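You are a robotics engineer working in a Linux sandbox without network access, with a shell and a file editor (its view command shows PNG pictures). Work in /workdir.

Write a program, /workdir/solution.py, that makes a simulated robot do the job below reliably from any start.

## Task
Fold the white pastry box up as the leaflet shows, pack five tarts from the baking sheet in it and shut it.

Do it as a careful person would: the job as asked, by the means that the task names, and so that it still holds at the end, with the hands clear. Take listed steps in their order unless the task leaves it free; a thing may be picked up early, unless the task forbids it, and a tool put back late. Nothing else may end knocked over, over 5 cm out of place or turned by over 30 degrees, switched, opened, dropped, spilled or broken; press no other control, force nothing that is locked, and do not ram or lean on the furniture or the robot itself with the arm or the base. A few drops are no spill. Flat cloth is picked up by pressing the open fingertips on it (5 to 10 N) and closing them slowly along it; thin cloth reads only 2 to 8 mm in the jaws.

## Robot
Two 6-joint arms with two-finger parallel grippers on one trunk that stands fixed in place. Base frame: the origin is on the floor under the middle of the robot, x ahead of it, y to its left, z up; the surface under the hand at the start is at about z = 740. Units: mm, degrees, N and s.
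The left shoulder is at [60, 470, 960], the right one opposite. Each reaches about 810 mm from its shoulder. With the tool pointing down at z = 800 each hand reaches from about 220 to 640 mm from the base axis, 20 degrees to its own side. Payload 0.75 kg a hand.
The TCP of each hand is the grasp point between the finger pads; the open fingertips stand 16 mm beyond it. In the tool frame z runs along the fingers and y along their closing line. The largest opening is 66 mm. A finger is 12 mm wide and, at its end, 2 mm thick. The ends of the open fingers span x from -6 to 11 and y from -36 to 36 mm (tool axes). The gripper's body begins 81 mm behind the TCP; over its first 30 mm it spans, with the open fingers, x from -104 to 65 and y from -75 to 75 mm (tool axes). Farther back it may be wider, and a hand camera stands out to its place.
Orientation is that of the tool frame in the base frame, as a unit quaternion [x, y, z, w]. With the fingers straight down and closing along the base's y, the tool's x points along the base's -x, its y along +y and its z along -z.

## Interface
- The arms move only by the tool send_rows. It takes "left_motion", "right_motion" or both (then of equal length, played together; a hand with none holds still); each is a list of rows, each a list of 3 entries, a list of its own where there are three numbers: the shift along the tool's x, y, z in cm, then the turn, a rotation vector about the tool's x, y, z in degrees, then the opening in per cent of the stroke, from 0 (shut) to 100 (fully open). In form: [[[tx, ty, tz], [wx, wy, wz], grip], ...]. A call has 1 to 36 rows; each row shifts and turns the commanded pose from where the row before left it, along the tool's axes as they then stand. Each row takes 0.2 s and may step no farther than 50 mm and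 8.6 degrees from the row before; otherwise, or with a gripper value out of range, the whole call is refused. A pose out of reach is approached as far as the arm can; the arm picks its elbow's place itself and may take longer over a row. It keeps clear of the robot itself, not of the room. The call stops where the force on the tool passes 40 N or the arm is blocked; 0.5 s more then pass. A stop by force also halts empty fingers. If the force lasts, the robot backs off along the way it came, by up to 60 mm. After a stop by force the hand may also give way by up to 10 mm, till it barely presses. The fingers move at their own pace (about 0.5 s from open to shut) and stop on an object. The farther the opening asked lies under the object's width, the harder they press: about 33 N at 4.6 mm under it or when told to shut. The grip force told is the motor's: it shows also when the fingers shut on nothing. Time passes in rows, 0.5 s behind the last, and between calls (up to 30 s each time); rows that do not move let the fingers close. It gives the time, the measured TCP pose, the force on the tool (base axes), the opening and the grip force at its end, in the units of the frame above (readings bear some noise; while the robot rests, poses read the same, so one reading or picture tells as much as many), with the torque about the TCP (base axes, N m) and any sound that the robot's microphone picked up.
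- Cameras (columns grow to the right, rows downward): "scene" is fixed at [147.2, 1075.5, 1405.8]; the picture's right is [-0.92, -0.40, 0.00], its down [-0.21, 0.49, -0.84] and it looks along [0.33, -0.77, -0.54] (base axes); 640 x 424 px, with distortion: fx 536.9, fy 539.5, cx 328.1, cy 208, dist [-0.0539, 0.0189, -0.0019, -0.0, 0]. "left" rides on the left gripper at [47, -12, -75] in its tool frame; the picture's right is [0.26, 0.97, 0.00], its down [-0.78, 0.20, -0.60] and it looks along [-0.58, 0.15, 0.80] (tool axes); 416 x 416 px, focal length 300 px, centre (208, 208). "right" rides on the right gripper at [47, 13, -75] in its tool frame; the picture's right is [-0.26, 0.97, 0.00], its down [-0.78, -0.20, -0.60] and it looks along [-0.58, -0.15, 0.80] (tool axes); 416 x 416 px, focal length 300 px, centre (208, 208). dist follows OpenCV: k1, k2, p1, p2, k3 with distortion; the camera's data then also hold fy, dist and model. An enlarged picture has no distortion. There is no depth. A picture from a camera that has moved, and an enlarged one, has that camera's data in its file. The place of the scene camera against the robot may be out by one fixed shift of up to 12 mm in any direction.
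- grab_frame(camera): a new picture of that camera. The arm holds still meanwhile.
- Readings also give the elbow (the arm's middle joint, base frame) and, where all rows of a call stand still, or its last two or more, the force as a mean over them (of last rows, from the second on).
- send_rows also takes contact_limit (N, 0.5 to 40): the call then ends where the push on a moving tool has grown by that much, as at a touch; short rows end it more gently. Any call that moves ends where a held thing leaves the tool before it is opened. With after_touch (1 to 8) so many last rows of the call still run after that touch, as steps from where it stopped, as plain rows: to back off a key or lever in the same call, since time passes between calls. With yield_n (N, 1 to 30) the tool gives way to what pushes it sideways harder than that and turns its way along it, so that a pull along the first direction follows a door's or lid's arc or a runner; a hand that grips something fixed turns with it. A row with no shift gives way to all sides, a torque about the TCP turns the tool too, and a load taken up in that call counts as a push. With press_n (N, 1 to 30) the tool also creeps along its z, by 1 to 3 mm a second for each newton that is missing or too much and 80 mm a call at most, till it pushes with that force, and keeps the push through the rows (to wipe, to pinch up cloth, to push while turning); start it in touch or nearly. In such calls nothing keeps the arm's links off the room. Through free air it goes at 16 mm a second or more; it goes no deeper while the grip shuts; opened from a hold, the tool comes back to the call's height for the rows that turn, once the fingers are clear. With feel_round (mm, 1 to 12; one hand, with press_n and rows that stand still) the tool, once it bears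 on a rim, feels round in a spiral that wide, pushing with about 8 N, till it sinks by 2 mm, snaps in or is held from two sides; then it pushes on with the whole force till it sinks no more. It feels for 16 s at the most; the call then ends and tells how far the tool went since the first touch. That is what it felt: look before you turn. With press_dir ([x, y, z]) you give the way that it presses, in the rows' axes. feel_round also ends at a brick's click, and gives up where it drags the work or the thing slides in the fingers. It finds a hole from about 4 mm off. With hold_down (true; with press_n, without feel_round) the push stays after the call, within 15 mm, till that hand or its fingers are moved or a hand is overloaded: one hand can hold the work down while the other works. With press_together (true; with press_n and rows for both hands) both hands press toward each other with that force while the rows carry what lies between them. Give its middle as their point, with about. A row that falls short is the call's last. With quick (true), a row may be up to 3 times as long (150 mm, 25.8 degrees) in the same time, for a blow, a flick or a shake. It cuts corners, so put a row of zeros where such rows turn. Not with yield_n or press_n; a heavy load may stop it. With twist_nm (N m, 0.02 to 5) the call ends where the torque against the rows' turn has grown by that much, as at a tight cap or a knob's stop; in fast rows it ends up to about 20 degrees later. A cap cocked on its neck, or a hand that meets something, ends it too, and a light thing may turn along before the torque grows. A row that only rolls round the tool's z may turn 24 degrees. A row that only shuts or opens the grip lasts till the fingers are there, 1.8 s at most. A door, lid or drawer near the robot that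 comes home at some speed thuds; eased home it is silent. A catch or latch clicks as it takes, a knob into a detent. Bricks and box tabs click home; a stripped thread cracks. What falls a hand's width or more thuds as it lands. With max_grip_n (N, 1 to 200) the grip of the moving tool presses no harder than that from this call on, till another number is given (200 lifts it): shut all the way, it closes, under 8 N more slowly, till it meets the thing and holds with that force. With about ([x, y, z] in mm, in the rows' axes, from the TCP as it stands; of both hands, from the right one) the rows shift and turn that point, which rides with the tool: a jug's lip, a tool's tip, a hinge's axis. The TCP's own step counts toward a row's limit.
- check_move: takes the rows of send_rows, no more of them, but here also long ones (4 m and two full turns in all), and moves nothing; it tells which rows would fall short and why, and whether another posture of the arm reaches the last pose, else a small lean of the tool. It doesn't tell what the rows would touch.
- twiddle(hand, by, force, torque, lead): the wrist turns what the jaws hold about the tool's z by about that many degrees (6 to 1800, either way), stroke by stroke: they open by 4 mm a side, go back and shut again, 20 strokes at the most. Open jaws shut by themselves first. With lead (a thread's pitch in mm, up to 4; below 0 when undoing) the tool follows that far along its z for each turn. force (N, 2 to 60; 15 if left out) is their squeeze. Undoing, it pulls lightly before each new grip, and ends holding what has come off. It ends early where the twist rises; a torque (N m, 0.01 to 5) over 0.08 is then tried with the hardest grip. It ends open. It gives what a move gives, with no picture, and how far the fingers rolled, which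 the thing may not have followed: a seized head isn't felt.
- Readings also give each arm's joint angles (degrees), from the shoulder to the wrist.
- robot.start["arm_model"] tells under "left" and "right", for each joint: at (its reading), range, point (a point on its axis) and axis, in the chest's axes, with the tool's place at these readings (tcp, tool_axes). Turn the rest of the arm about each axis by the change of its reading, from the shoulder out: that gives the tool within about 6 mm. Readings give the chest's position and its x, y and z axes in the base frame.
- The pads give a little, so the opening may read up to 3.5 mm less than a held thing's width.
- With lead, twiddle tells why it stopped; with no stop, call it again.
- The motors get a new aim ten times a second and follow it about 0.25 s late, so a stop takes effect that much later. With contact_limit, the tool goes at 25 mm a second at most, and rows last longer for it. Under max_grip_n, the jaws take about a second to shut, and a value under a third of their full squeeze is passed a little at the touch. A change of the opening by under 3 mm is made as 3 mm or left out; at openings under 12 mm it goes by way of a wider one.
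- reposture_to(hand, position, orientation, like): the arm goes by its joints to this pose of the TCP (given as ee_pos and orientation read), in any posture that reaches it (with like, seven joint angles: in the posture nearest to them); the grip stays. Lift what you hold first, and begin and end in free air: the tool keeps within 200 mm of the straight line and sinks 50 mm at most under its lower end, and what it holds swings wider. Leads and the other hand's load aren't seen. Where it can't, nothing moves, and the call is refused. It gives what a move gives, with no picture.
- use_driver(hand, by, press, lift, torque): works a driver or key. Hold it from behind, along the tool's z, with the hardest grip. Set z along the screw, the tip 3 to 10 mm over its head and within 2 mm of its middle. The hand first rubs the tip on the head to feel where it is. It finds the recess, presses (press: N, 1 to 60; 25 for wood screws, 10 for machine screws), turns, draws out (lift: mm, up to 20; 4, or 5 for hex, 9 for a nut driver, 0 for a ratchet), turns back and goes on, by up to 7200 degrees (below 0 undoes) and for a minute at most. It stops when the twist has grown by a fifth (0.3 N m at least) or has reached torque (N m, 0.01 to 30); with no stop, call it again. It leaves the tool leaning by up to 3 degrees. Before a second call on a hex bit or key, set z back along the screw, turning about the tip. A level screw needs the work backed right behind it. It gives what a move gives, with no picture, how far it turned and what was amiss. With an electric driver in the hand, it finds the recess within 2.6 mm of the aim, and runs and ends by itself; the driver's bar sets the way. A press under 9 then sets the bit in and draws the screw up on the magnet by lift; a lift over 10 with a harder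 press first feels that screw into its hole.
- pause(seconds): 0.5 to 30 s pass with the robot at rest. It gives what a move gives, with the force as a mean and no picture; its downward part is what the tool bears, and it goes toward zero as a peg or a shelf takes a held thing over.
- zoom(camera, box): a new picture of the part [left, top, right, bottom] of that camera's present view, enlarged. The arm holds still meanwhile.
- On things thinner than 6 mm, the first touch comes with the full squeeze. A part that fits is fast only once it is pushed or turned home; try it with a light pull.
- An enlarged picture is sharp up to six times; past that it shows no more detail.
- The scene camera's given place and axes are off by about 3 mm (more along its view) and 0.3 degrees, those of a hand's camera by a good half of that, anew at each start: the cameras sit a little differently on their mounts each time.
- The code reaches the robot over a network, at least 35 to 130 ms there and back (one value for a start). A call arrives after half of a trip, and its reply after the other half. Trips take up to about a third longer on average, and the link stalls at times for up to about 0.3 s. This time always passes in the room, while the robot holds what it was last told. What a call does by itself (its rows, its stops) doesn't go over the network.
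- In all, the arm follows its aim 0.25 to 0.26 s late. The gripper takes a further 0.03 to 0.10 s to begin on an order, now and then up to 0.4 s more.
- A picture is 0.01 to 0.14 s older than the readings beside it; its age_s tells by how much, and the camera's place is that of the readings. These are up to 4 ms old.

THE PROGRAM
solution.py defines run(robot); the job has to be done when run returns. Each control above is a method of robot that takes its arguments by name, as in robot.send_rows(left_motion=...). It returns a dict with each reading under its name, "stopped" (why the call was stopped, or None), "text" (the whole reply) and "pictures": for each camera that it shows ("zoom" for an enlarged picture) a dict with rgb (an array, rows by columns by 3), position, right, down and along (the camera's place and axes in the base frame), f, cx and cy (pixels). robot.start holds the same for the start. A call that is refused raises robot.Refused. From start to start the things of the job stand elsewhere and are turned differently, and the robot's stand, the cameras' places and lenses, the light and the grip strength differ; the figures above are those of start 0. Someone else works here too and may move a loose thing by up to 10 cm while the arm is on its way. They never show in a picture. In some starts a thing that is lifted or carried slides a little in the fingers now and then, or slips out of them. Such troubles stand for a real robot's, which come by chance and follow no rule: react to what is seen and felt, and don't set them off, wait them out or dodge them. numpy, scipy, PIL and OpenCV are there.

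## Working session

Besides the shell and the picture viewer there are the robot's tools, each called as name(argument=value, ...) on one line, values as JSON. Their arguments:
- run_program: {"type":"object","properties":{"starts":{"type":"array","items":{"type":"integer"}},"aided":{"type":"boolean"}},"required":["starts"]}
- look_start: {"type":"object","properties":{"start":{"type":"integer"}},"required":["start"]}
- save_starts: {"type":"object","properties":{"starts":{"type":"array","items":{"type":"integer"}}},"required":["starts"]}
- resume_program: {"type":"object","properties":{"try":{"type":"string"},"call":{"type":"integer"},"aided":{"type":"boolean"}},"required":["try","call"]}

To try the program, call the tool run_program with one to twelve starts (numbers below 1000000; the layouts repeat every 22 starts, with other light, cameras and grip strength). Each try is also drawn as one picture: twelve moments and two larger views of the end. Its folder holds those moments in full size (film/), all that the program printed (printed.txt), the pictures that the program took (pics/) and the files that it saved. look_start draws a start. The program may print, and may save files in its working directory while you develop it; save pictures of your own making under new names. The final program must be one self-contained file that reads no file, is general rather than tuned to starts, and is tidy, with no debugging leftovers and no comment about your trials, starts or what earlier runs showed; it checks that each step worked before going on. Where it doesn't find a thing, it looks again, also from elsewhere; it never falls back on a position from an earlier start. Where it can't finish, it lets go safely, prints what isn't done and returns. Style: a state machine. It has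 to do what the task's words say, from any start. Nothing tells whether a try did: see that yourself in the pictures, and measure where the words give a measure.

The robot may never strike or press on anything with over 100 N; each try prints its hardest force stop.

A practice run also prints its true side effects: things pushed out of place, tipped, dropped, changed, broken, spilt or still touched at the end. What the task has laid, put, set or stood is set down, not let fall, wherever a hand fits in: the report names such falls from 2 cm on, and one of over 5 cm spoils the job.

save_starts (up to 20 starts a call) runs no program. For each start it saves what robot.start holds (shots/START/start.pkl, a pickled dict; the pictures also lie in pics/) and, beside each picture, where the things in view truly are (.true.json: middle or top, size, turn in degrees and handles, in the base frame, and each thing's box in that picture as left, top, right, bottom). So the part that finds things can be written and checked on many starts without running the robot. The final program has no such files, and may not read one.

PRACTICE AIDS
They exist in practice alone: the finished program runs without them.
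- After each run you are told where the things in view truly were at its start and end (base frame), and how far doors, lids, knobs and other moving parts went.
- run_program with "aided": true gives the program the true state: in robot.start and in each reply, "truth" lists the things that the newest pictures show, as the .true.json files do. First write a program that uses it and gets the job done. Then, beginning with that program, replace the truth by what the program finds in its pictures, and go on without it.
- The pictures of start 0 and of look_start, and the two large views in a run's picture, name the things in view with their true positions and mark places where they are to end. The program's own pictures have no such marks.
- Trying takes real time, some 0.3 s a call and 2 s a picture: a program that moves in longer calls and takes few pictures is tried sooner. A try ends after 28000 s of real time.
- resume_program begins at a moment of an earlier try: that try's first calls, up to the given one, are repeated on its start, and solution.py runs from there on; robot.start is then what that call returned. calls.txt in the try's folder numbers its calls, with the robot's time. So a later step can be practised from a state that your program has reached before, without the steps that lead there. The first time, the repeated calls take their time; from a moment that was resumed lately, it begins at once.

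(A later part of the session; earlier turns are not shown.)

```bash
cd /workdir && cat src/a_geometry.py && cat src/b_vision.py
```

```text
"""Fold the pastry box, pack five tarts in it and shut it.

Lengths are in mm and crease angles in degrees. The box frame lies in the middle of the floor panel:
u points to the lid, v to the left, w up.
"""
import itertools

import cv2
import numpy as np
from scipy.spatial.transform import Rotation

TABLE = 740.0
HANDS = ('left', 'right')
SIGN = {'left': 1, 'right': -1}
OTHER = {'left': 'right', 'right': 'left'}


# ---------------------------------------------------------------- geometry

def unit(degrees):
    return np.array([np.cos(np.radians(degrees)), np.sin(np.radians(degrees))])


def bearing(vector):
    return np.degrees(np.arctan2(vector[1], vector[0]))


def wrapped(degrees):
    return (degrees + 180) % 360 - 180


def rot(vector):
    return Rotation.from_rotvec(vector).as_matrix()


def rotvec(matrix):
    return Rotation.from_matrix(matrix).as_rotvec()


def rx(degrees):
    return rot([np.radians(degrees), 0, 0])


def ry(degrees):
    return rot([0, np.radians(degrees), 0])


def rz(degrees):
    return rot([0, 0, np.radians(degrees)])


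def pose(place=(0, 0, 0), turn=np.eye(3)):
    T = np.eye(4)
    T[:3, :3], T[:3, 3] = turn, place
    return T


def inv(T):
    return pose(-T[:3, :3].T @ T[:3, 3], T[:3, :3].T)


def apply(T, points):
    return np.asarray(points, float) @ T[:3, :3].T + T[:3, 3]


def from_twist(x):
    return pose(x[:3], rot(x[3:6]))


def to_twist(T):
    return np.r_[T[:3, 3], rotvec(T[:3, :3])]


def from_axes(place, x, y, z):
    return pose(place, Rotation.from_matrix(np.array([x, y, z], float).T).as_matrix())


def tool(yaw=0, lean=0, toward=0):
    """Fingers down and turned by yaw, then leaning so that they point toward the given bearing."""
    return rz(toward) @ ry(-lean) @ rz(yaw - toward) @ np.diag([-1.0, 1, -1])


def between(A, B, mm, degrees, least=1):
    """Even steps from pose A (left out) to pose B."""
    shift, turn = B[:3, 3] - A[:3, 3], rotvec(A[:3, :3].T @ B[:3, :3])
    n = int(np.ceil(max(1, least, np.linalg.norm(shift) / mm, np.degrees(np.linalg.norm(turn)) / degrees)))
    return [pose(A[:3, 3] + shift * k / n, A[:3, :3] @ rot(turn * k / n)) for k in range(1, n + 1)]


class Kinematics:
    """One arm's joints, as its motors read them."""
    JOINTS = [0, 1, 3, 4, 5, 6]

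    def __init__(self, model, chest):
        self.home = np.radians(model['at'])[self.JOINTS]
        self.limits = np.radians(model['range'])[self.JOINTS]
        self.points = np.array(model['point'])[self.JOINTS] + chest
        axes = np.array(model['axis'])[self.JOINTS]
        self.axes = axes / np.linalg.norm(axes, axis=1)[:, None]
        self.tcp = from_axes(np.array(model['tcp']) + chest, *model['tool_axes'])

    def chain(self, q):
        """The tool's pose, with each joint's place and axis."""
        T, points, axes = np.eye(4), [], []
        for point, axis, R in zip(self.points, self.axes, rot(self.axes * (q - self.home)[:, None])):
            points.append(apply(T, point))
            axes.append(T[:3, :3] @ axis)
            T = T @ pose(point - R @ point, R)
        return T @ self.tcp, np.array(points), np.array(axes)

    def forward(self, q):
        return self.chain(q)[0]

    def jacobian(self, q):
        T, points, axes = self.chain(q)
        return T, np.vstack([np.cross(axes, T[:3, 3] - points).T, axes.T])

    def inverse(self, goal, q):
        """The joint angles nearest to q that reach the goal, and by how much they miss it."""
        weight = np.array([1, 1, 1, 200, 200, 200.0])
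        for _ in range(30):
            T, J = self.jacobian(q)
            miss = np.r_[goal[:3, 3] - T[:3, 3], rotvec(goal[:3, :3] @ T[:3, :3].T)] * weight
            if np.linalg.norm(miss) < 0.03:
                break
            J = J * weight[:, None]
            step = np.linalg.solve(J.T @ J + 25 * np.eye(6), J.T @ miss)
            q = np.clip(q + step * min(1, 0.4 / np.abs(step).max()), *self.limits.T)
        return q, np.linalg.norm(miss)


# ---------------------------------------------------------------- the blank

def mirrored(outline):
    return [(u, -v) for u, v in outline[::-1]]


def whole(half):
    return half + mirrored(half)


HALF_CARD = 1.5
SIDE = [(71, 99), (71, 144), (-71, 144), (-71, 99)]
FRONT_EAR = [(-71, 102.3), (-71, 142.4), (-109.5, 142.4), (-129.3, 132.4), (-129.3, 102.3)]
BACK_EAR = [(71, 142.4), (71, 102.3), (123.5, 102.3), (123.5, 132.4), (103.5, 142.4)]
WING = [(250.2, 94.5), (236.4, 131.2), (166.7, 131.2), (152, 124), (140.5, 116.5), (132.4, 109), (127.5, 101),
        (125.7, 94.5)]
INNER = [(-126, 96.5), (-168.8, 93.7), (-168.8, 71.5), (-171.8, 70), (-171.8, 38.7), (-168.8, 37)]
SLOT = [(-69.5, 36.3), (-69.5, 72.8), (-65, 72.8), (-65, 36.3)]
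# name: the panel it hangs on, a point of its crease, the crease's axis, its outline in the flat blank
PANELS = {
    'floor': (None, (0, 0), (1, 0), whole([(74, 99), (-74, 99)])),
    'sideL': ('floor', (0, 99), (1, 0), SIDE),
    'sideR': ('floor', (0, -99), (-1, 0), mirrored(SIDE)),
    'earFL': ('sideL', (-71, 0), (0, 1), FRONT_EAR),
    'earFR': ('sideR', (-71, 0), (0, 1), mirrored(FRONT_EAR)),
    'earBL': ('sideL', (71, 0), (0, -1), BACK_EAR),
    'earBR': ('sideR', (71, 0), (0, -1), mirrored(BACK_EAR)),
    'front': ('floor', (-74, 0), (0, 1), whole([(-74, 100.5), (-119, 100.5)])),
    'top': ('front', (-119, 0), (0, 1), whole([(-119, 96.5), (-126, 96.5)])),
    'inner': ('top', (-126, 0), (0, 1), whole(INNER)),
    'back': ('floor', (74, 0), (0, -1), whole([(119.5, 99.2), (74, 99.2)])),
    'lid': ('back', (119.5, 0), (0, -1), whole([(257, 94.5), (119.5, 94.5)])),
    'flap': ('lid', (257, 0), (0, -1), whole([(294.2, 77.6), (257, 89)])),
    'wingL': ('lid', (0, 94.5), (1, 0), WING),
    'wingR': ('lid', (0, -94.5), (-1, 0), mirrored(WING)),
}
INDEX = {name: i for i, name in enumerate(PANELS)}
PARENT = [INDEX.get(panel[0], -1) for panel in PANELS.values()]
PIVOTS = np.array([panel[1] + (0,) for panel in PANELS.values()], float)
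AXES = np.array([panel[2] + (0,) for panel in PANELS.values()], float)
MASK_ORIGIN = (180, 150)


def blank_tables():
    """Which creases carry each panel, each panel's mask, and samples of all outlines.

    A sample holds its panel, its place, its tangent, its outward normal and the panel across a crease (or -1).
    """
    carried = np.zeros((len(PANELS), len(PANELS)), bool)
    masks = np.zeros((len(PANELS), 300, 480), np.uint8)
    for i, panel in enumerate(PANELS.values()):
        cv2.fillPoly(masks[i], [np.int32((np.array(panel[3]) + MASK_ORIGIN) * 16)], 1, shift=4)
        if i:
            carried[i] = carried[PARENT[i]]
            carried[i, i] = True
    samples = []
    for i, panel in enumerate(PANELS.values()):
        joined = [j for j in range(len(PANELS)) if PARENT[j] == i or PARENT[i] == j]
        for loop in [panel[3]] + ([] if i else [SLOT, mirrored(SLOT)]):
            for a, b in zip(np.array(loop, float), np.roll(loop, -1, 0)):
                length = np.linalg.norm(b - a)
                tangent, count = (b - a) / length, int(length / 4)
                outward = np.array([tangent[1], -tangent[0]])
                for k in range(count):
                    place = a + (b - a) * (k + 0.5) / count
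                    col, row = np.round(place + 1.2 * outward + MASK_ORIGIN).astype(int)
                    across = [j for j in joined if masks[j, row, col]] + [-1]
                    samples.append([i, *place, *tangent, *outward, across[0]])
    return carried, masks, np.array(samples)


CARRIED, MASKS, SAMPLES = blank_tables()


def panel_frames(angles):
    """Each panel's move from the flat blank to its folded place, in the box frame."""
    turns = rot(AXES * np.radians(angles)[:, None])
    frames = [np.eye(4)]
    for i in range(1, len(PANELS)):
        frames.append(frames[PARENT[i]] @ pose(PIVOTS[i] - turns[i] @ PIVOTS[i], turns[i]))
    return np.array(frames)


def hidden(frames, eye, points, owners):
    """Which points some panel other than their own hides from the eye."""
    result, distance = np.zeros(len(points), bool), np.linalg.norm(eye - points, axis=1)
    for i, frame in enumerate(frames):
        local, e = apply(inv(frame), points), apply(inv(frame), eye)
        for w in (-1.2, 1.2):
            t = (w - local[:, 2]) / (e[2] - local[:, 2] + 1e-9)
            hit = local[:, :2] + t[:, None] * (e[:2] - local[:, :2]) + MASK_ORIGIN
            near = (t * distance > 2) & (t < 1) & (owners != i) & (hit > 0).all(1) & (hit < (479, 299)).all(1)
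            col, row = np.round(hit[near]).astype(int).T
            result[near] |= MASKS[i, row, col] > 0
    return result


def visible_edges(angles, eye):
    """Outline samples that the eye sees: panel, place, tangent, outward normal, and whether the edge is cut."""
    frames = panel_frames(angles)
    panel, across = SAMPLES[:, 0].astype(int), SAMPLES[:, 7].astype(int)
    height = np.einsum('ki,ki->k', frames[:, :3, 2], eye - frames[:, :3, 3])
    face = np.sign(height)
    crease, bend = across >= 0, angles[np.maximum(panel, across)]
    shared = crease & (face[panel] == face[across])
    inset = shared * face[panel] * HALF_CARD * np.tan(np.radians(np.clip(bend, -90, 90)) / 2)
    flat = np.c_[SAMPLES[:, 1:3] - SAMPLES[:, 5:7] * inset[:, None], face[panel] * HALF_CARD]
    R = frames[panel, :3, :3]
    points = np.einsum('nij,nj->ni', R, flat) + frames[panel, :3, 3]
    keep = ~crease | ((np.abs(bend) > 35) & (~shared | (panel > across)))
    keep &= np.abs(height[panel]) > 0.1 * np.linalg.norm(eye - points, axis=1)
    keep[keep] = ~hidden(frames, eye, points[keep], panel[keep])
    tangent = np.einsum('nij,nj->ni', R[:, :, :2], SAMPLES[:, 3:5])
    outward = np.einsum('nij,nj->ni', R[:, :, :2], SAMPLES[:, 5:7])
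    return panel[keep], points[keep], tangent[keep], outward[keep], ~crease[keep]


# ---------------------------------------------------------------- pictures

TART_TOP, TART_RADIUS, SHEET = TABLE + 22, 27.0, np.array([85.0, 125.0])
FINGER_HULL = [(x, y, 18) for x in (-6, 10) for y in (31, 38)] + [(x, y, -45) for x in (-40, 26) for y in (31, 64)]

# the creases, in the order and the groups in which their angles are searched for
CHAINS = [(name,) for name in list(PANELS)[1:10]] + [('back', 'lid'), ('flap',), ('wingL',), ('wingR',)]
TABLE_TINT = np.array([-0.26, 0, -0.25])


def balanced(rgb):
    """The picture without its colour cast, which shows in the green table top."""
    tint = np.log(cv2.resize(rgb, None, fx=0.25, fy=0.25, interpolation=cv2.INTER_AREA).reshape(-1, 3) + 8.0)
    tint -= tint[:, 1:2]
    table = tint[np.abs(tint - TABLE_TINT).max(1) < 0.15]
    return rgb if len(table) < 300 else np.float32(rgb * np.exp(TABLE_TINT - np.median(table, 0)))


def sample(image, pixels):
    pixels = pixels.astype(np.float32)
    return cv2.remap(image, pixels[..., 0], pixels[..., 1], cv2.INTER_LINEAR, borderMode=cv2.BORDER_REPLICATE)


class View:
    """A picture, with the measures that tell how well a model's edges lie on it."""

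    def __init__(self, camera, picture, mount=None):
        self.camera, self.rgb, self.mount = camera, picture['rgb'], mount
        self.told = from_axes(picture['position'], picture['right'], picture['down'], picture['along'])
        self.focal = np.array([picture['f'], picture.get('fy', picture['f'])])
        self.centre = np.array([picture['cx'], picture['cy']]) - 0.5
        self.size = np.array(self.rgb.shape[1::-1])
        if 'dist' in picture:
            K = np.array([[self.focal[0], 0, self.centre[0]], [0, self.focal[1], self.centre[1]], [0, 0, 1]])
            self.rgb = cv2.undistort(self.rgb, K, np.array(picture['dist'], float))
        self.rgb = balanced(self.rgb)
        self.light = cv2.GaussianBlur(self.rgb[..., 0].astype(np.float32) + 12, (0, 0), 0.7)
        self.slopes = {}
        soft = cv2.GaussianBlur(self.rgb.astype(np.float32), (0, 0), 1.2) + 8
        self.green = np.float32(np.log(soft[..., 1] ** 2 / (soft[..., 0] * soft[..., 2])) > 0.33)
        dark = np.uint8((soft.max(2) < 0.36 * np.percentile(soft[..., 0], 97)) & (self.green == 0))
        self.dark = np.float32(cv2.dilate(cv2.erode(dark, np.ones((7, 7))), np.ones((13, 13))))

    def slope(self, blur):
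        """The direction in which the picture turns lighter, at this blur; short where it hardly does."""
        if blur not in self.slopes:
            smooth = cv2.GaussianBlur(np.log(self.light), (0, 0), blur)
            slope = np.dstack([cv2.Sobel(smooth, cv2.CV_32F, 1, 0), cv2.Sobel(smooth, cv2.CV_32F, 0, 1)]) / 8
            slope /= np.maximum(np.linalg.norm(slope, axis=2, keepdims=True), 0.06 / blur)
            slope[[0, -1]] = slope[:, [0, -1]] = 0
            self.slopes[blur] = slope
        return self.slopes[blur]

    def pixels(self, points):
        return points[..., :2] / np.maximum(points[..., 2:], 1) * self.focal + self.centre

    def inside(self, points, margin=3):
        pixels = self.pixels(points)
        return (points[..., 2] > 25) & (pixels > margin).all(-1) & (pixels < self.size - 1 - margin).all(-1)

    def normals(self, points, tangent, outward):
        pixels = self.pixels(points)
        along, out = self.pixels(points + tangent) - pixels, self.pixels(points + outward) - pixels
        normal = along[..., ::-1] * (1, -1) / (np.linalg.norm(along, axis=-1, keepdims=True) + 1e-9)
        return normal * np.sign((normal * out).sum(-1, keepdims=True))

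    def edges(self, box, angles, skip=()):
        """The model's edge samples in the picture, for the box's pose in the camera's frame.

        Panels that hang on the creases in skip are left out, and so is what the dark hands hide.
        """
        panel, points, tangent, outward, cut = visible_edges(angles, inv(box)[:3, 3])
        points, tangent, outward = apply(box, points), tangent @ box[:3, :3].T, outward @ box[:3, :3].T
        keep = self.inside(points) & ~CARRIED[panel][:, list(skip)].any(1)
        keep[keep] = sample(self.dark, self.pixels(points[None, keep]))[0] < 0.5 if keep.any() else False
        return panel[keep], points[keep], tangent[keep], outward[keep], cut[keep]

    def support(self, points, tangent, outward, blur=2):
        """From 0 to 1 for each sample: how plainly the picture turns darker outward there."""
        fall = -(sample(self.slope(blur), self.pixels(points)) * self.normals(points, tangent, outward)).sum(-1)
        return np.clip(fall, 0, 1) ** 4

    def evidence(self, box, angles, crease, skip):
        """How much the picture speaks for the panels on this crease: edges for them, bare table against."""
        panel, points, tangent, outward, cut = self.edges(box, angles, skip)
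        own = cut & CARRIED[panel, crease]
        if not own.any():
            return 0.0
        bare = sample(self.green, self.pixels((points - 5 * outward)[None, own]))
        return (self.support(points[None, own], tangent[None, own], outward[None, own]) - 0.2 - bare).sum()

    def best_move(self, box, angles, moves, skip, blur=2):
< truncated lines 341-384 >
...               step = np.linalg.solve(trust @ J + prior_information, trust @ offset - prior_information @ strayed)
            box, angles = from_twist(step) @ box, angles + step[6:]
        matched = (np.abs(offset - J @ step) < 1.2) & (weight > 0.2)
        return Fit(box, angles, trust @ J, panel, self.pixels(points), matched)

    def from_above(self, camera, height, low, high, cell):
        """The picture laid on a level plane (rows along y, columns along x), and where it has data."""
        x, y = np.meshgrid(np.arange(low[0], high[0], cell), np.arange(low[1], high[1], cell))
        points = apply(inv(camera), np.dstack([x, y, np.full(x.shape, height)]))
        return sample(self.rgb, self.pixels(points)).astype(np.float32), self.inside(points)


class Fit:
    def __init__(self, box, angles, information, panel, pixels, matched):
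        self.box, self.angles, self.information = box, angles, information
        self.panel, self.pixels, self.matched = panel, pixels, matched

    def count(self, name):
        return int(self.matched[self.panel == INDEX[name]].sum())


def find_blank(view, camera):
    """The flat blank's x, y and heading anywhere in the arms' reach, with the share of its outline that shows."""
    low, high, cell, radius = np.array([-150, -650]), np.array([1050, 950]), 4.0, 80
    top, seen = view.from_above(camera, TABLE + 2 * HALF_CARD, low, high, cell)
    top = cv2.GaussianBlur(top, (0, 0), 0.8) + 8
    greenness = np.log(top[..., 1] ** 2 / (top[..., 0] * top[..., 2]))
    green = (seen & (greenness > 0.3)).astype(np.float32)
    pale = (seen & (greenness < 0.3) & (top[..., 0] > 1.3 * np.median(top[..., 0][green > 0]))).astype(np.float32)
    rows, cols = np.indices(seen.shape)
    shape, in_reach = MASKS.max(0), np.hypot(low[0] + cell * cols - 250, low[1] + cell * rows - 100) < 370
    best = (-np.inf,)
    for heading in range(-180, 180, 3):
        A = rz(heading)[:2, :2] / cell
        body = cv2.warpAffine(shape, np.c_[A, radius - A @ MASK_ORIGIN], (2 * radius + 1,) * 2)
        near = np.ones((7, 7), np.uint8)
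        inner, outer = np.float32(body - cv2.erode(body, near)), np.float32(cv2.dilate(body, near) - body)
        score = cv2.filter2D(pale - green, -1, inner - outer + 0.15 * body, borderType=cv2.BORDER_CONSTANT)
        score *= in_reach / (inner + outer + 0.15 * body).sum()
        row, col = np.unravel_index(score.argmax(), score.shape)
        best = max(best, (float(score[row, col]), low[0] + col * cell, low[1] + row * cell, heading))
    return best[1:], best[0]


def table_map(view, camera, height, middle, reach, cell):
    """The picture round a place, laid flat: its corner, where the open fingers leave it free, and its colours."""
    low = np.asarray(middle[:2]) - reach
    top, seen = view.from_above(camera, height, low, low + 2 * reach, cell)
    top[~seen] = 0
    if view.camera in HANDS:
        for side in (1, -1):
            finger = [(x, side * y, z) for x, y, z in FINGER_HULL]
            points = apply(camera, apply(inv(view.mount), finger))
            rays = points - camera[:3, 3]
            shadow = camera[:2, 3] + rays[:, :2] * (height - camera[2, 3]) / np.minimum(rays[:, 2:], -1)
            hull = cv2.convexHull(np.int32((shadow - low) / cell))
            seen &= cv2.fillConvexPoly(np.ones(seen.shape, np.uint8), hull, 0) > 0
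    red, green, blue = np.log(cv2.GaussianBlur(top, (0, 0), 0.8) + 8).transpose(2, 0, 1)
    return low, seen, red - green, 2 * green - red - blue, red


def find_tarts(view, camera, middle, reach=330):
    """The middles of the tarts that show for the most part, at the height of their rims."""
    def share(mask, area):
        return cv2.filter2D(np.float32(mask), -1, np.float32(area) / area.sum())
    low, seen, redness, _, _ = table_map(view, camera, TART_TOP - 2, middle, reach, 1.0)
    pastry, distance = redness > 0.13, np.hypot(*np.mgrid[-33:34, -33:34])
    disc, ring = distance < 24, (distance > 27) & (distance < 33)
    bare = share(seen & ~pastry, disc)
    score = share(pastry, disc) + share(redness > 0.36, disc) - 0.5 * share(pastry, ring) - 2 * bare
    score[bare > 0.1] = 0
    found = []
    while score.max() > 0.85:
        row, col = np.unravel_index(score.argmax(), score.shape)
        found.append(low + (col, row))
        cv2.circle(score, (int(col), int(row)), 42, 0, -1)
    return found


def pastry_near(view, camera, place):
    """Whether anything like a tart shows where one would lie at this place."""
    _, _, redness, _, _ = table_map(view, camera, TART_TOP - 2, place, 15, 1.0)
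    return (redness > 0.25).mean() > 0.15


def sheet_map(view, camera, middle, reach, cell):
    """1 where the baking sheet may lie, -1 on bare table and on card, 0 where the picture does not tell."""
    low, seen, redness, greenness, light = table_map(view, camera, TABLE + 5, middle, reach, cell)
    table = seen & (greenness > 0.25) & (redness < 0)
    card = (light > np.median(light[table] if table.any() else light) + 0.75) & (redness < 0.13)
    return low, np.float32(seen * np.where(table | card, -1, 1))


def find_sheet(view, camera, middle, reach=400):
    """The baking sheet's pose, with the share of its outline that shows."""
    def search(cell, middle, reach, headings):
        low, kind = sheet_map(view, camera, middle, reach, cell)
        half = int(165 / cell)
        best, grid = (-np.inf,), cell * np.mgrid[-half:half + 1, -half:half + 1]
        for heading in headings:
            beyond = (np.abs(np.dstack(grid[::-1]) @ rz(heading)[:2, :2]) - SHEET).max(2)
            band = np.float32(np.clip(-beyond / cell, -1, 1) * (np.abs(beyond) < 3 * cell))
            score = cv2.filter2D(kind, -1, band / np.abs(band).sum(), borderType=cv2.BORDER_CONSTANT)
            row, col = np.unravel_index(score.argmax(), score.shape)
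            best = max(best, (float(score[row, col]), *(low + (col * cell, row * cell)), heading))
        return best
    _, x, y, heading = search(4.0, middle, reach, range(0, 180, 3))
    share, x, y, heading = search(1.5, (x, y), 190, heading + np.arange(-3, 3.1, 0.5))
    return pose((x, y, TABLE), rz(heading)), share


def rim_shows(view, camera, rim):
    """Whether the sheet's rim is at this frame, whose y axis points out of the sheet."""
    low, kind = sheet_map(view, camera, rim[:2, 3], 60, 1.0)
    lines = apply(rim, [[(x, y, 0) for x in range(-25, 26, 5)] for y in (-6, 10)])
    inside, outside = sample(kind, lines[..., :2] - low).mean(1)
    return inside - outside > 0.8


# ---------------------------------------------------------------- what is known

class Belief:
    """A Kalman filter over the errors of arms and cameras, the box's pose and its creases' angles."""
    OFFSETS = {'left': slice(0, 6), 'right': slice(15, 21)}
    BASE = {'left': slice(6, 9), 'right': slice(21, 24)}
    MOUNT = {'left': slice(9, 15), 'right': slice(24, 30), 'scene': slice(30, 36)}
    BOX, ANGLES = slice(36, 42), slice(42, 42 + len(PANELS))
    VIEW_NOISE = np.r_[[0.3] * 3, np.radians([0.07] * 3), [0.3] * len(PANELS)]

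    def __init__(self, start):
        chest = np.array(start['chest position'])
        self.arms = {hand: Kinematics(start['arm_model'][hand], chest) for hand in HANDS}
        self.mounts = {hand: inv(self.arms[hand].tcp) @ View(hand, start['pictures'][hand]).told for hand in HANDS}
        arm = np.r_[np.radians([1, 1, 1, 2, 3, 3]), [4] * 3, [1.7] * 3, np.radians([0.2] * 3)]
        spread = np.r_[arm, arm, [8] * 3, np.radians([0.35] * 3), 1, 1, 0.05, 0.01, 0.01, 1, [0.01] * len(PANELS)]
        self.x, self.P = np.zeros(len(spread)), np.diag(spread ** 2)
        self.x[self.BOX][2] = TABLE + HALF_CARD

    def tool_pose(self, hand, q, x=None):
        x = self.x if x is None else x
        return pose(x[self.BASE[hand]]) @ self.arms[hand].forward(q + x[self.OFFSETS[hand]])

    def joints_for(self, hand, goal, near):
        offsets = self.x[self.OFFSETS[hand]]
        q, miss = self.arms[hand].inverse(pose(-self.x[self.BASE[hand]]) @ goal, near + offsets)
        return q - offsets, miss

    def camera_pose(self, view, q, x=None):
        x = self.x if x is None else x
        mounted = view.told if q is None else self.tool_pose(view.camera, q, x) @ self.mounts[view.camera]
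        return mounted @ from_twist(x[self.MOUNT[view.camera]])

    def box_pose(self, x=None):
        b = (self.x if x is None else x)[self.BOX]
        return pose(b[:3], rz(b[5]) @ ry(b[4]) @ rx(b[3]))

    @property
    def angles(self):
        return self.x[self.ANGLES]

    def angle(self, name):
        return self.angles[INDEX[name]]

    def _reset(self, i, value, spread):
        self.x[i], self.P[i], self.P[:, i] = value, 0, 0
        self.P[i, i] = spread ** 2

    def expect_box(self, x, y, heading, mm, degrees):
        for k, value, spread in ((0, x, mm), (1, y, mm), (5, heading, degrees)):
            self._reset(self.BOX.start + k, value, spread)

    def doubt_box(self, mm, degrees):
        for k, spread in ((0, mm), (1, mm), (5, degrees)):
            self.P[self.BOX.start + k, self.BOX.start + k] += spread ** 2

    def expect_angle(self, name, value, spread):
        self._reset(self.ANGLES.start + INDEX[name], value, spread)

    def _seen_box(self, view, q, x):
        return inv(self.camera_pose(view, q, x)) @ self.box_pose(x)

    def _sensitivity(self, view, q, x):
        back = inv(self._seen_box(view, q, x))
        H = np.zeros((6 + len(PANELS), len(x)))
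        H[6:, self.ANGLES] = np.eye(len(PANELS))
        for i, nudge in enumerate(np.eye(len(x))[:self.ANGLES.start] * 1e-5):
            H[:6, i] = to_twist(self._seen_box(view, q, x + nudge) @ back) / 1e-5
        return H

    def _search_turn(self, view, box, span, skip):
        steps = np.arange(-span, span + 0.01, 0.7)
        turns = rot(np.radians([(a, b, c) for a in steps for b in steps for c in steps[::3]]))
        wrist = np.array([0, 0, -60.0])
        moves = np.array([pose(wrist - R @ wrist, R) for R in turns])
        return view.best_move(box, self.angles, moves, skip) @ box

    def _search_place(self, view, box, mm, degrees, skip):
        steps = np.linspace(-1, 1, 19)
        while True:
            cell = max(mm, 2 * degrees) / 9
            moves = np.array([pose(turn=rz(turn)) for turn in degrees * steps])[:, None].repeat(len(steps) ** 2, 1)
            moves[:, :, :2, 3] = mm * np.dstack(np.meshgrid(steps, steps)).reshape(-1, 2)
            blur = max(2, round(0.6 * cell * view.focal[0] / np.linalg.norm(box[:3, 3])))
            box = view.best_move(box, self.angles, box @ moves.reshape(-1, 4, 4) @ inv(box), skip, blur) @ box
            if cell < 3:
                return box
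            mm, degrees = 2.5 * cell, 1.2 * cell

    def _doubtful(self):
        return np.nonzero(np.diag(self.P)[self.ANGLES] > 4 ** 2)[0]

    def _search_angles(self, shots, boxes, creases):
        """The angles of a chain of creases that all pictures together speak for most, with that evidence."""
        last = np.arange(-50 if 'ear' in list(PANELS)[creases[0]] else -5, 126, 2.4)
        values = np.array(list(itertools.product(*[np.arange(-2, 96, 6.4)] * (len(creases) - 1), last)))
        values = values[values.sum(1) < 186]
        trials = np.tile(self.angles, (len(values), 1))
        trials[:, creases] = values
        unlikely = np.minimum(((trials - self.angles) ** 2 / (2 * np.diag(self.P)[self.ANGLES])).sum(1),
                              6 * len(creases) ** 2)
        skip = [j for j in self._doubtful() if j not in creases]
        scores = [sum(view.evidence(box, angles, creases[0], skip) for (view, _), box in zip(shots, boxes))
                  for angles in trials] - unlikely
        return values[scores.argmax()], scores.max()

    def measure(self, view, q):
        """Fit the box to a picture, leaving out the panels that are in doubt. Gives None if it does not fit."""
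        prior, H = self._seen_box(view, q, self.x), self._sensitivity(view, q, self.x)
        S = H @ self.P @ H.T + np.diag(self.VIEW_NOISE ** 2)
        spread, skip = np.sqrt(np.diag(self.P))[self.BOX], self._doubtful()
        tilt = np.degrees(np.sqrt(np.diag(H[3:6, :36] @ self.P[:36, :36] @ H[3:6, :36].T))).max()
        guesses = [prior]
        if tilt > 1.2:
            guesses = [self._search_turn(view, prior, 8.4, skip)]
        elif spread[:2].max() > 3.5:
            searched = self._search_place(view, prior, 2 * spread[:2].max(), 2 * spread[5], skip)
            guesses += [prior @ pose((5, 0, 0)), searched]
        fits = [view.fit(box, prior, self.angles.copy(), np.linalg.inv(S), skip) for box in guesses]
        return max((fit for fit in fits if fit and fit.matched.sum() >= max(30, 0.4 * len(fit.matched))),
                   key=lambda fit: fit.matched.sum(), default=None)

    def survey(self, shots):
        """Learn from pictures of one moment: first the box's place, then the creases in doubt.

        Gives the number of pictures that fit. A crease that none of them shows stays in doubt.
        """
        def learn():
            fitting = 0
            for view, q in shots:
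                fit = self.measure(view, q)
                if fit:
                    self.absorb(view, q, fit)
                    fitting += 1
            return fitting
        fitting = learn()
        if fitting and len(self._doubtful()):
            boxes = [self._seen_box(view, q, self.x) for view, q in shots]
            for chain in CHAINS:
                creases = [INDEX[name] for name in chain if not self.sure(name)]
                values, evidence = self._search_angles(shots, boxes, creases) if creases else ((), 0)
                for i, value in zip(creases, values if evidence > 4 else ()):
                    self._reset(self.ANGLES.start + i, value, 3)
            fitting = max(fitting, learn())
        return fitting

    def search(self, shots):
        """Survey the box, widening the search till most of the pictures fit. Tells whether they do."""
        x, P = self.x.copy(), self.P.copy()
        for mm, degrees in ((6, 3), (16, 8), (58, 18)):
            self.doubt_box(mm, degrees)
            if self.survey(shots) >= max(2, len(shots) / 2):
                return True
            self.x, self.P = x.copy(), P.copy()
        return False

    def sure(self, name):
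        return INDEX[name] not in self._doubtful()

    def absorb(self, view, q, fit):
        """Take a fit into the filter."""
        x = self.x
        for _ in range(2):
            H = self._sensitivity(view, q, x)
            S = H @ self.P @ H.T + np.diag(self.VIEW_NOISE ** 2)
            gain = self.P @ H.T @ np.linalg.inv(S)
            surprise = np.r_[to_twist(fit.box @ inv(self._seen_box(view, q, x))), fit.angles - x[self.ANGLES]]
            x = self.x + gain @ (surprise + H @ (x - self.x))
        P = self.P - gain @ (S - np.linalg.inv(np.linalg.inv(S) + fit.information)) @ gain.T
        self.x, self.P = x, (P + P.T) / 2
```

```bash
cd /workdir && sed -n 90,140p src/b_vision.py; cat src/c_rig.py
```

```text
        bare = sample(self.green, self.pixels((points - 5 * outward)[None, own]))
        return (self.support(points[None, own], tangent[None, own], outward[None, own]) - 0.2 - bare).sum()

    def best_move(self, box, angles, moves, skip, blur=2):
        """The one of these moves (in the camera's frame) that lays the cut edges best on the picture."""
        _, points, tangent, outward, cut = self.edges(box, angles, skip)
        pick = np.nonzero(cut)[0][::max(1, cut.sum() // 150)]
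        if not len(pick):
            return np.eye(4)
        R = moves[:, :3, :3].transpose(0, 2, 1)
        score = self.support(points[pick] @ R + moves[:, None, :3, 3], tangent[pick] @ R, outward[pick] @ R, blur)
        return moves[score.sum(1).argmax()]

    def offsets(self, pixels, normal, cut, reach):
        """How far along each normal the picture's edge lies, and how much that counts."""
        steps = np.arange(-reach - 1, reach + 1.01, 0.5)
        line = pixels[:, None] + steps[:, None] * normal[:, None]
        profile = sum(sample(self.light, line + k * normal[:, None, ::-1] * (1, -1)) for k in (-1.5, 0, 1.5))
        fall = (profile[:, :-2] - profile[:, 2:]) / profile.max(1, keepdims=True)
        fall, steps = np.where(cut[:, None], fall, np.abs(fall)), steps[2:-2]
        before, here, after = fall[:, :-2], fall[:, 1:-1], fall[:, 2:]
        merit = ((here >= before) & (here > after)) * np.minimum(here, 0.12) * np.exp(-0.7 * (steps / reach) ** 2)
        best = np.arange(len(pixels)), merit.argmax(1)
        a, b, c = before[best], here[best], after[best]
        offset = steps[best[1]] + np.clip(0.25 * (a - c) / np.minimum(a - 2 * b + c, -1e-6), -0.5, 0.5)
        return offset, np.clip((b - 0.015) / 0.06, 0, 1) * (merit[best] > 0) * np.where(cut, 1, 0.3)

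    def fit(self, box, prior_box, prior_angles, prior_information, skip):
        """Pull the model's edges onto the picture's. Gives pose, angles, their information and the matches."""
        angles = prior_angles
        for reach in (9, 6, 6, 4, 3, 3, 2.5):
            panel, points, tangent, outward, cut = self.edges(box, angles, skip)
            if len(panel) < 10:
                return None
            normal = self.normals(points, tangent, outward)
            offset, weight = self.offsets(self.pixels(points), normal, cut, reach)
            pull = normal * self.focal / points[:, 2:]
            pull = np.c_[pull, -(pull * points[:, :2]).sum(1) / points[:, 2]]
            frames = box @ panel_frames(angles)
            axes = np.einsum('kij,kj->ki', frames[:, :3, :3], AXES)
            pivots = np.einsum('kij,kj->ki', frames[:, :3, :3], PIVOTS) + frames[:, :3, 3]
            swing = np.einsum('ni,nki->nk', pull, np.cross(axes, points[:, None] - pivots)) * CARRIED[panel]
            J = np.c_[pull, np.cross(points, pull), np.radians(swing)]
            strayed = np.r_[to_twist(box @ inv(prior_box)), angles - prior_angles]
            step = np.zeros(J.shape[1])
            for k in (2, 4, 6, 8):
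                trust = J.T * weight / (1 + ((offset - J @ step) / max(0.6, reach / k)) ** 2) ** 2
                step = np.linalg.solve(trust @ J + prior_information, trust @ offset - prior_information @ strayed)
            box, angles = from_twist(step) @ box, angles + step[6:]
        matched = (np.abs(offset - J @ step) < 1.2) & (weight > 0.2)
        return Fit(box, angles, trust @ J, panel, self.pixels(points), matched)

# ---------------------------------------------------------------- moving and looking

FULL_GAP = 66.0
TIP_X, TIP_Z, TIP_THICKNESS = 2.0, 16.0, 2.5
TIP = np.array([TIP_X, 0, TIP_Z])
FIRM, NO_LIMIT, ROW_TIME = 12.0, 200, 0.2


class Trouble(Exception):
    """A step cannot go on as planned."""


class Arm:
    """What one arm was last told, and where its motors stand.

    The joints are soft: each lags by a sag and by a drag against its last motion, and both grow with the lever
    that the hand's weight has on it.
    """
    SAG, SAG_PER_MM = np.radians([-0.05, 0.65, -0.23, 0.05, 0, -0.1]), np.radians([0, 39, 5, 50, 41, 0]) / 1e4
    DRAG, DRAG_PER_MM = np.radians([0.13, -0.16, 0.06, 0.17, 0.17, 0.13]), np.radians([0, 22, 13, 0, 0, 0]) / 1e4
    STIFFNESS = 1000 * np.array([75, 265, 240, 60, 50, 15.0])

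    def __init__(self, kinematics):
        self.kinematics, self.q = kinematics, kinematics.home.copy()
        self.opening = self.gap = FULL_GAP
        self.restart(kinematics.tcp, False)

    def restart(self, aim, exact):
        self.aim, self.exact, self.goal, self.led = aim, exact, self.q, self.q
        self.slack, self.trim, self.wrench = np.zeros(6), np.zeros(6), np.zeros(6)

    @staticmethod
    def lever(T, J):
        return J.T @ np.r_[0, 0, 1, np.cross(-100 * T[:3, 2], (0, 0, 1))]

    def stopped(self):
        """After a stop the robot commands whatever keeps the arm where it is."""
        sag = self.SAG + self.SAG_PER_MM * self.lever(*self.kinematics.jacobian(self.q))
        self.restart(self.kinematics.forward(self.q + sag), False)

    def row_to(self, q, wrench, opening):
        """The row that brings the joints to q while the tool exerts this force and moment."""
        T, J = self.kinematics.jacobian(q)
        lever = self.lever(T, J)
        self.trim = self.trim * np.exp(-np.abs(q - self.goal).max() / 1.5)
        led = q + J.T @ wrench / self.STIFFNESS + self.trim
        if max(wrench[2], self.wrench[2]) > -FIRM:
            self.slack = np.clip(self.slack + (led - self.led) / np.radians(0.12), -1, 1)
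        drag = np.maximum(self.DRAG + self.DRAG_PER_MM * np.abs(lever), 0)
        aim = self.kinematics.forward(led + self.SAG + self.SAG_PER_MM * lever + self.slack * drag)
        step = to_twist(inv(self.aim) @ aim)
        step /= max(1, np.linalg.norm(step[:3]) / 49, np.degrees(np.linalg.norm(step[3:])) / 8.5)
        self.goal, self.led, self.aim, self.wrench, self.opening = q, led, self.aim @ from_twist(step), wrench, opening
        return [(step[:3] / 10).tolist(), np.degrees(step[3:]).tolist(), float(100 * opening / FULL_GAP)]


class Stop:
    """A point of a hand's way: the tool's pose, its opening, and the push that it exerts at a point of the tool."""

    def __init__(self, place, opening=None, push=(0, 0, 0), at=TIP, moment=(0, 0, 0)):
        self.place, self.opening = place, opening
        self.wrench = np.r_[push, np.cross(place[:3, :3] @ at, push) + moment]


class Rig:
    """The robot, moved in true poses: the belief's calibration turns them into the motors' terms."""

    def __init__(self, robot):
        self.robot, self.belief = robot, Belief(robot.start)
        self.arms = {hand: Arm(self.belief.arms[hand]) for hand in HANDS}
        self.reply, self.heard, self.scene = robot.start, '', View('scene', robot.start['pictures']['scene'])

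    def told(self, hand):
        return pose(self.reply[hand + '_ee_pos'], Rotation.from_quat(self.reply[hand + '_orientation']).as_matrix())

    def read(self, reply):
        self.reply = reply
        self.heard += ''.join(line for line in reply['text'].splitlines() if line.startswith('heard'))
        for hand, arm in self.arms.items():
            near = np.radians(reply[hand + '_joint angles'])[Kinematics.JOINTS]
            arm.q, arm.gap = arm.kinematics.inverse(self.told(hand), near)[0], reply[hand + '_finger_gap']

    def at(self, hand):
        return self.belief.tool_pose(hand, self.arms[hand].q)

    def bound_for(self, hand):
        return self.belief.tool_pose(hand, self.arms[hand].goal)

    def posture(self, hand, place):
        """The joint angles for a pose, with the wrist the usual way round."""
        here = place[:2, 3] - (60, 470 * SIGN[hand])
        for forearm, roll in ((0, 0), (0, 120), (0, -120), (70, -60), (-70, 60), (70, 90), (-70, -90)):
            q, miss = self.belief.joints_for(hand, place, np.radians([-bearing(here), 30, 90, forearm, 55, roll]))
            if miss < 2 and q[4] > 0:
                return q
        raise Trouble(f'the {hand} hand does not reach {place[:3, 3].round()}')

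    def swing(self, hand, place):
        """Let the robot find its way through free air. This also fixes the commanded pose, which rows only add to."""
        arm, q = self.arms[hand], self.posture(hand, place)
        aim = arm.kinematics.forward(q)
        self.read(self.robot.reposture_to(hand=hand, position=aim[:3, 3].tolist(),
                                          orientation=Rotation.from_matrix(aim[:3, :3]).as_quat().tolist(),
                                          like=np.insert(np.degrees(q), 2, 0).tolist()))
        arm.restart(aim, True)

    def tip(self, hand):
        return apply(self.at(hand), TIP)

    def lag(self, hand):
        return np.linalg.norm(self.tip(hand) - apply(self.bound_for(hand), TIP))

    def rejoin(self):
        """In free air: fix the commanded pose anew where a stop has lost track of it."""
        for hand, arm in self.arms.items():
            if not arm.exact or self.lag(hand) > 8:
                self.swing(hand, self.bound_for(hand))

    def travel(self, places, opening=None, **options):
        """Bring the hands through free air to these poses, turning all joints evenly."""
        plans = {}
        for hand, place in places.items():
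            arm, end = self.arms[hand], self.posture(hand, place)
            way = [arm.kinematics.forward(q) for q in np.linspace(arm.goal, end, 9)]
            count = 8 * max(len(between(a, b, 0.42, 0.075)) for a, b in zip(way, way[1:])) // 100 + 1
            plans[hand] = [(q, np.zeros(6), arm.opening if opening is None else opening)
                           for q in np.linspace(arm.goal, end, count + 1)[1:]]
        self.play(plans, **options)

    def approach(self, places, opening):
        """Travel, with the grip's limit lifted."""
        self.travel(places, opening, max_grip_n=NO_LIMIT)

    def plan(self, hand, stops, mm=35, degrees=7, tolerance=2):
        """Joint angles, wrench and opening for each row of the way through these stops."""
        arm = self.arms[hand]
        rows, q, place, wrench, opening = [], arm.goal, self.bound_for(hand), arm.wrench, arm.opening
        for stop in stops:
            stop = stop if isinstance(stop, Stop) else Stop(stop)
            change, widen = stop.wrench - wrench, 0 if stop.opening is None else stop.opening - opening
            steps = between(place, stop.place, mm, degrees, np.linalg.norm(change[:3]) / 3)
            for k, step in enumerate(steps, 1):
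                q, miss = self.belief.joints_for(hand, step, q)
                if miss > tolerance:
                    raise Trouble(f'the {hand} hand does not reach {step[:3, 3].round()}')
                rows.append((q, wrench + change * k / len(steps), opening + widen * k / len(steps)))
            place, wrench, opening = stop.place, stop.wrench, opening + widen
        return rows

    def play(self, plans, **options):
        """Play the hands' plans together; a shorter one waits at its end."""
        length = max(map(len, plans.values()))
        for first in range(0, length, 36):
            motions = {hand + '_motion': [self.arms[hand].row_to(*rows[min(k, len(rows) - 1)])
                                          for k in range(first, min(first + 36, length))]
                       for hand, rows in plans.items()}
            self.read(self.robot.send_rows(**motions, **options))
            if self.reply['stopped']:
                for arm in self.arms.values():
                    arm.stopped()
                raise Trouble(f"a move was stopped: {self.reply['stopped']}")

    def move(self, hand, *stops, mm=35, degrees=7, **options):
        self.play({hand: self.plan(hand, stops, mm, degrees)}, **options)

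    def together(self, ways, mm=35, degrees=7, **options):
        self.play({hand: self.plan(hand, stops, mm, degrees) for hand, stops in ways.items()}, **options)

    def settle(self, *hands, mm=1.5):
        """In free air: correct the aim till the fingertips are this near to their goal."""
        for _ in range(3):
            off = {hand: self.arms[hand] for hand in hands if self.lag(hand) > mm}
            if not off:
                return
            for arm in off.values():
                arm.trim = arm.trim + 0.7 * np.clip(arm.goal - arm.q, -0.03, 0.03)
            self.play({hand: [(arm.goal, arm.wrench, arm.opening)] for hand, arm in off.items()})

    def grip(self, hands, opening, rows=1, **options):
        self.play({hand: [(self.arms[hand].goal, self.arms[hand].wrench, opening)] * rows for hand in hands}, **options)

    def wait(self, seconds):
        self.read(self.robot.pause(seconds=seconds))

    def view(self, camera):
        view = View(camera, self.robot.grab_frame(camera=camera)['pictures'][camera], self.belief.mounts.get(camera))
        if camera not in HANDS:
            return view, None
        arm = self.arms[camera]
        return view, arm.kinematics.inverse(view.told @ inv(self.belief.mounts[camera]), arm.q)[0]

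    def close_up(self, target, radius):
        """An enlarged picture from the scene camera of a ball round this point."""
        place = apply(inv(self.belief.camera_pose(self.scene, None)), target)
        half = radius * self.scene.focal[0] / place[2] * self.scene.size / self.scene.size[0]
        middle = np.clip(self.scene.pixels(place), half, self.scene.size - half)
        reply = self.robot.zoom(camera='scene', box=np.r_[middle - half, middle + half].astype(int).tolist())
        return View('scene', reply['pictures']['zoom']), None

    def look(self, camera):
        """Take a picture and learn from it. Tells whether the box was made out."""
        return self.belief.survey([self.view(camera)]) > 0

    def viewpoint(self, hand, turn, target, distance):
        """The tool pose from which the hand's camera has the target over the fingertips, or the nearest in reach."""
        mount = self.belief.mounts[hand]
        ray = mount[:3, :3] @ np.array([0, -0.2, 1])
        place = pose(target - turn @ (mount[:3, 3] + distance * ray / np.linalg.norm(ray)), turn)
        while np.linalg.norm(apply(place, (0, 0, -200)) - (60, 470 * SIGN[hand], 960)) > 595:
            place = pose((*10 * unit(bearing((60, 470 * SIGN[hand]) - place[:2, 3])), 0)) @ place
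        return place
```

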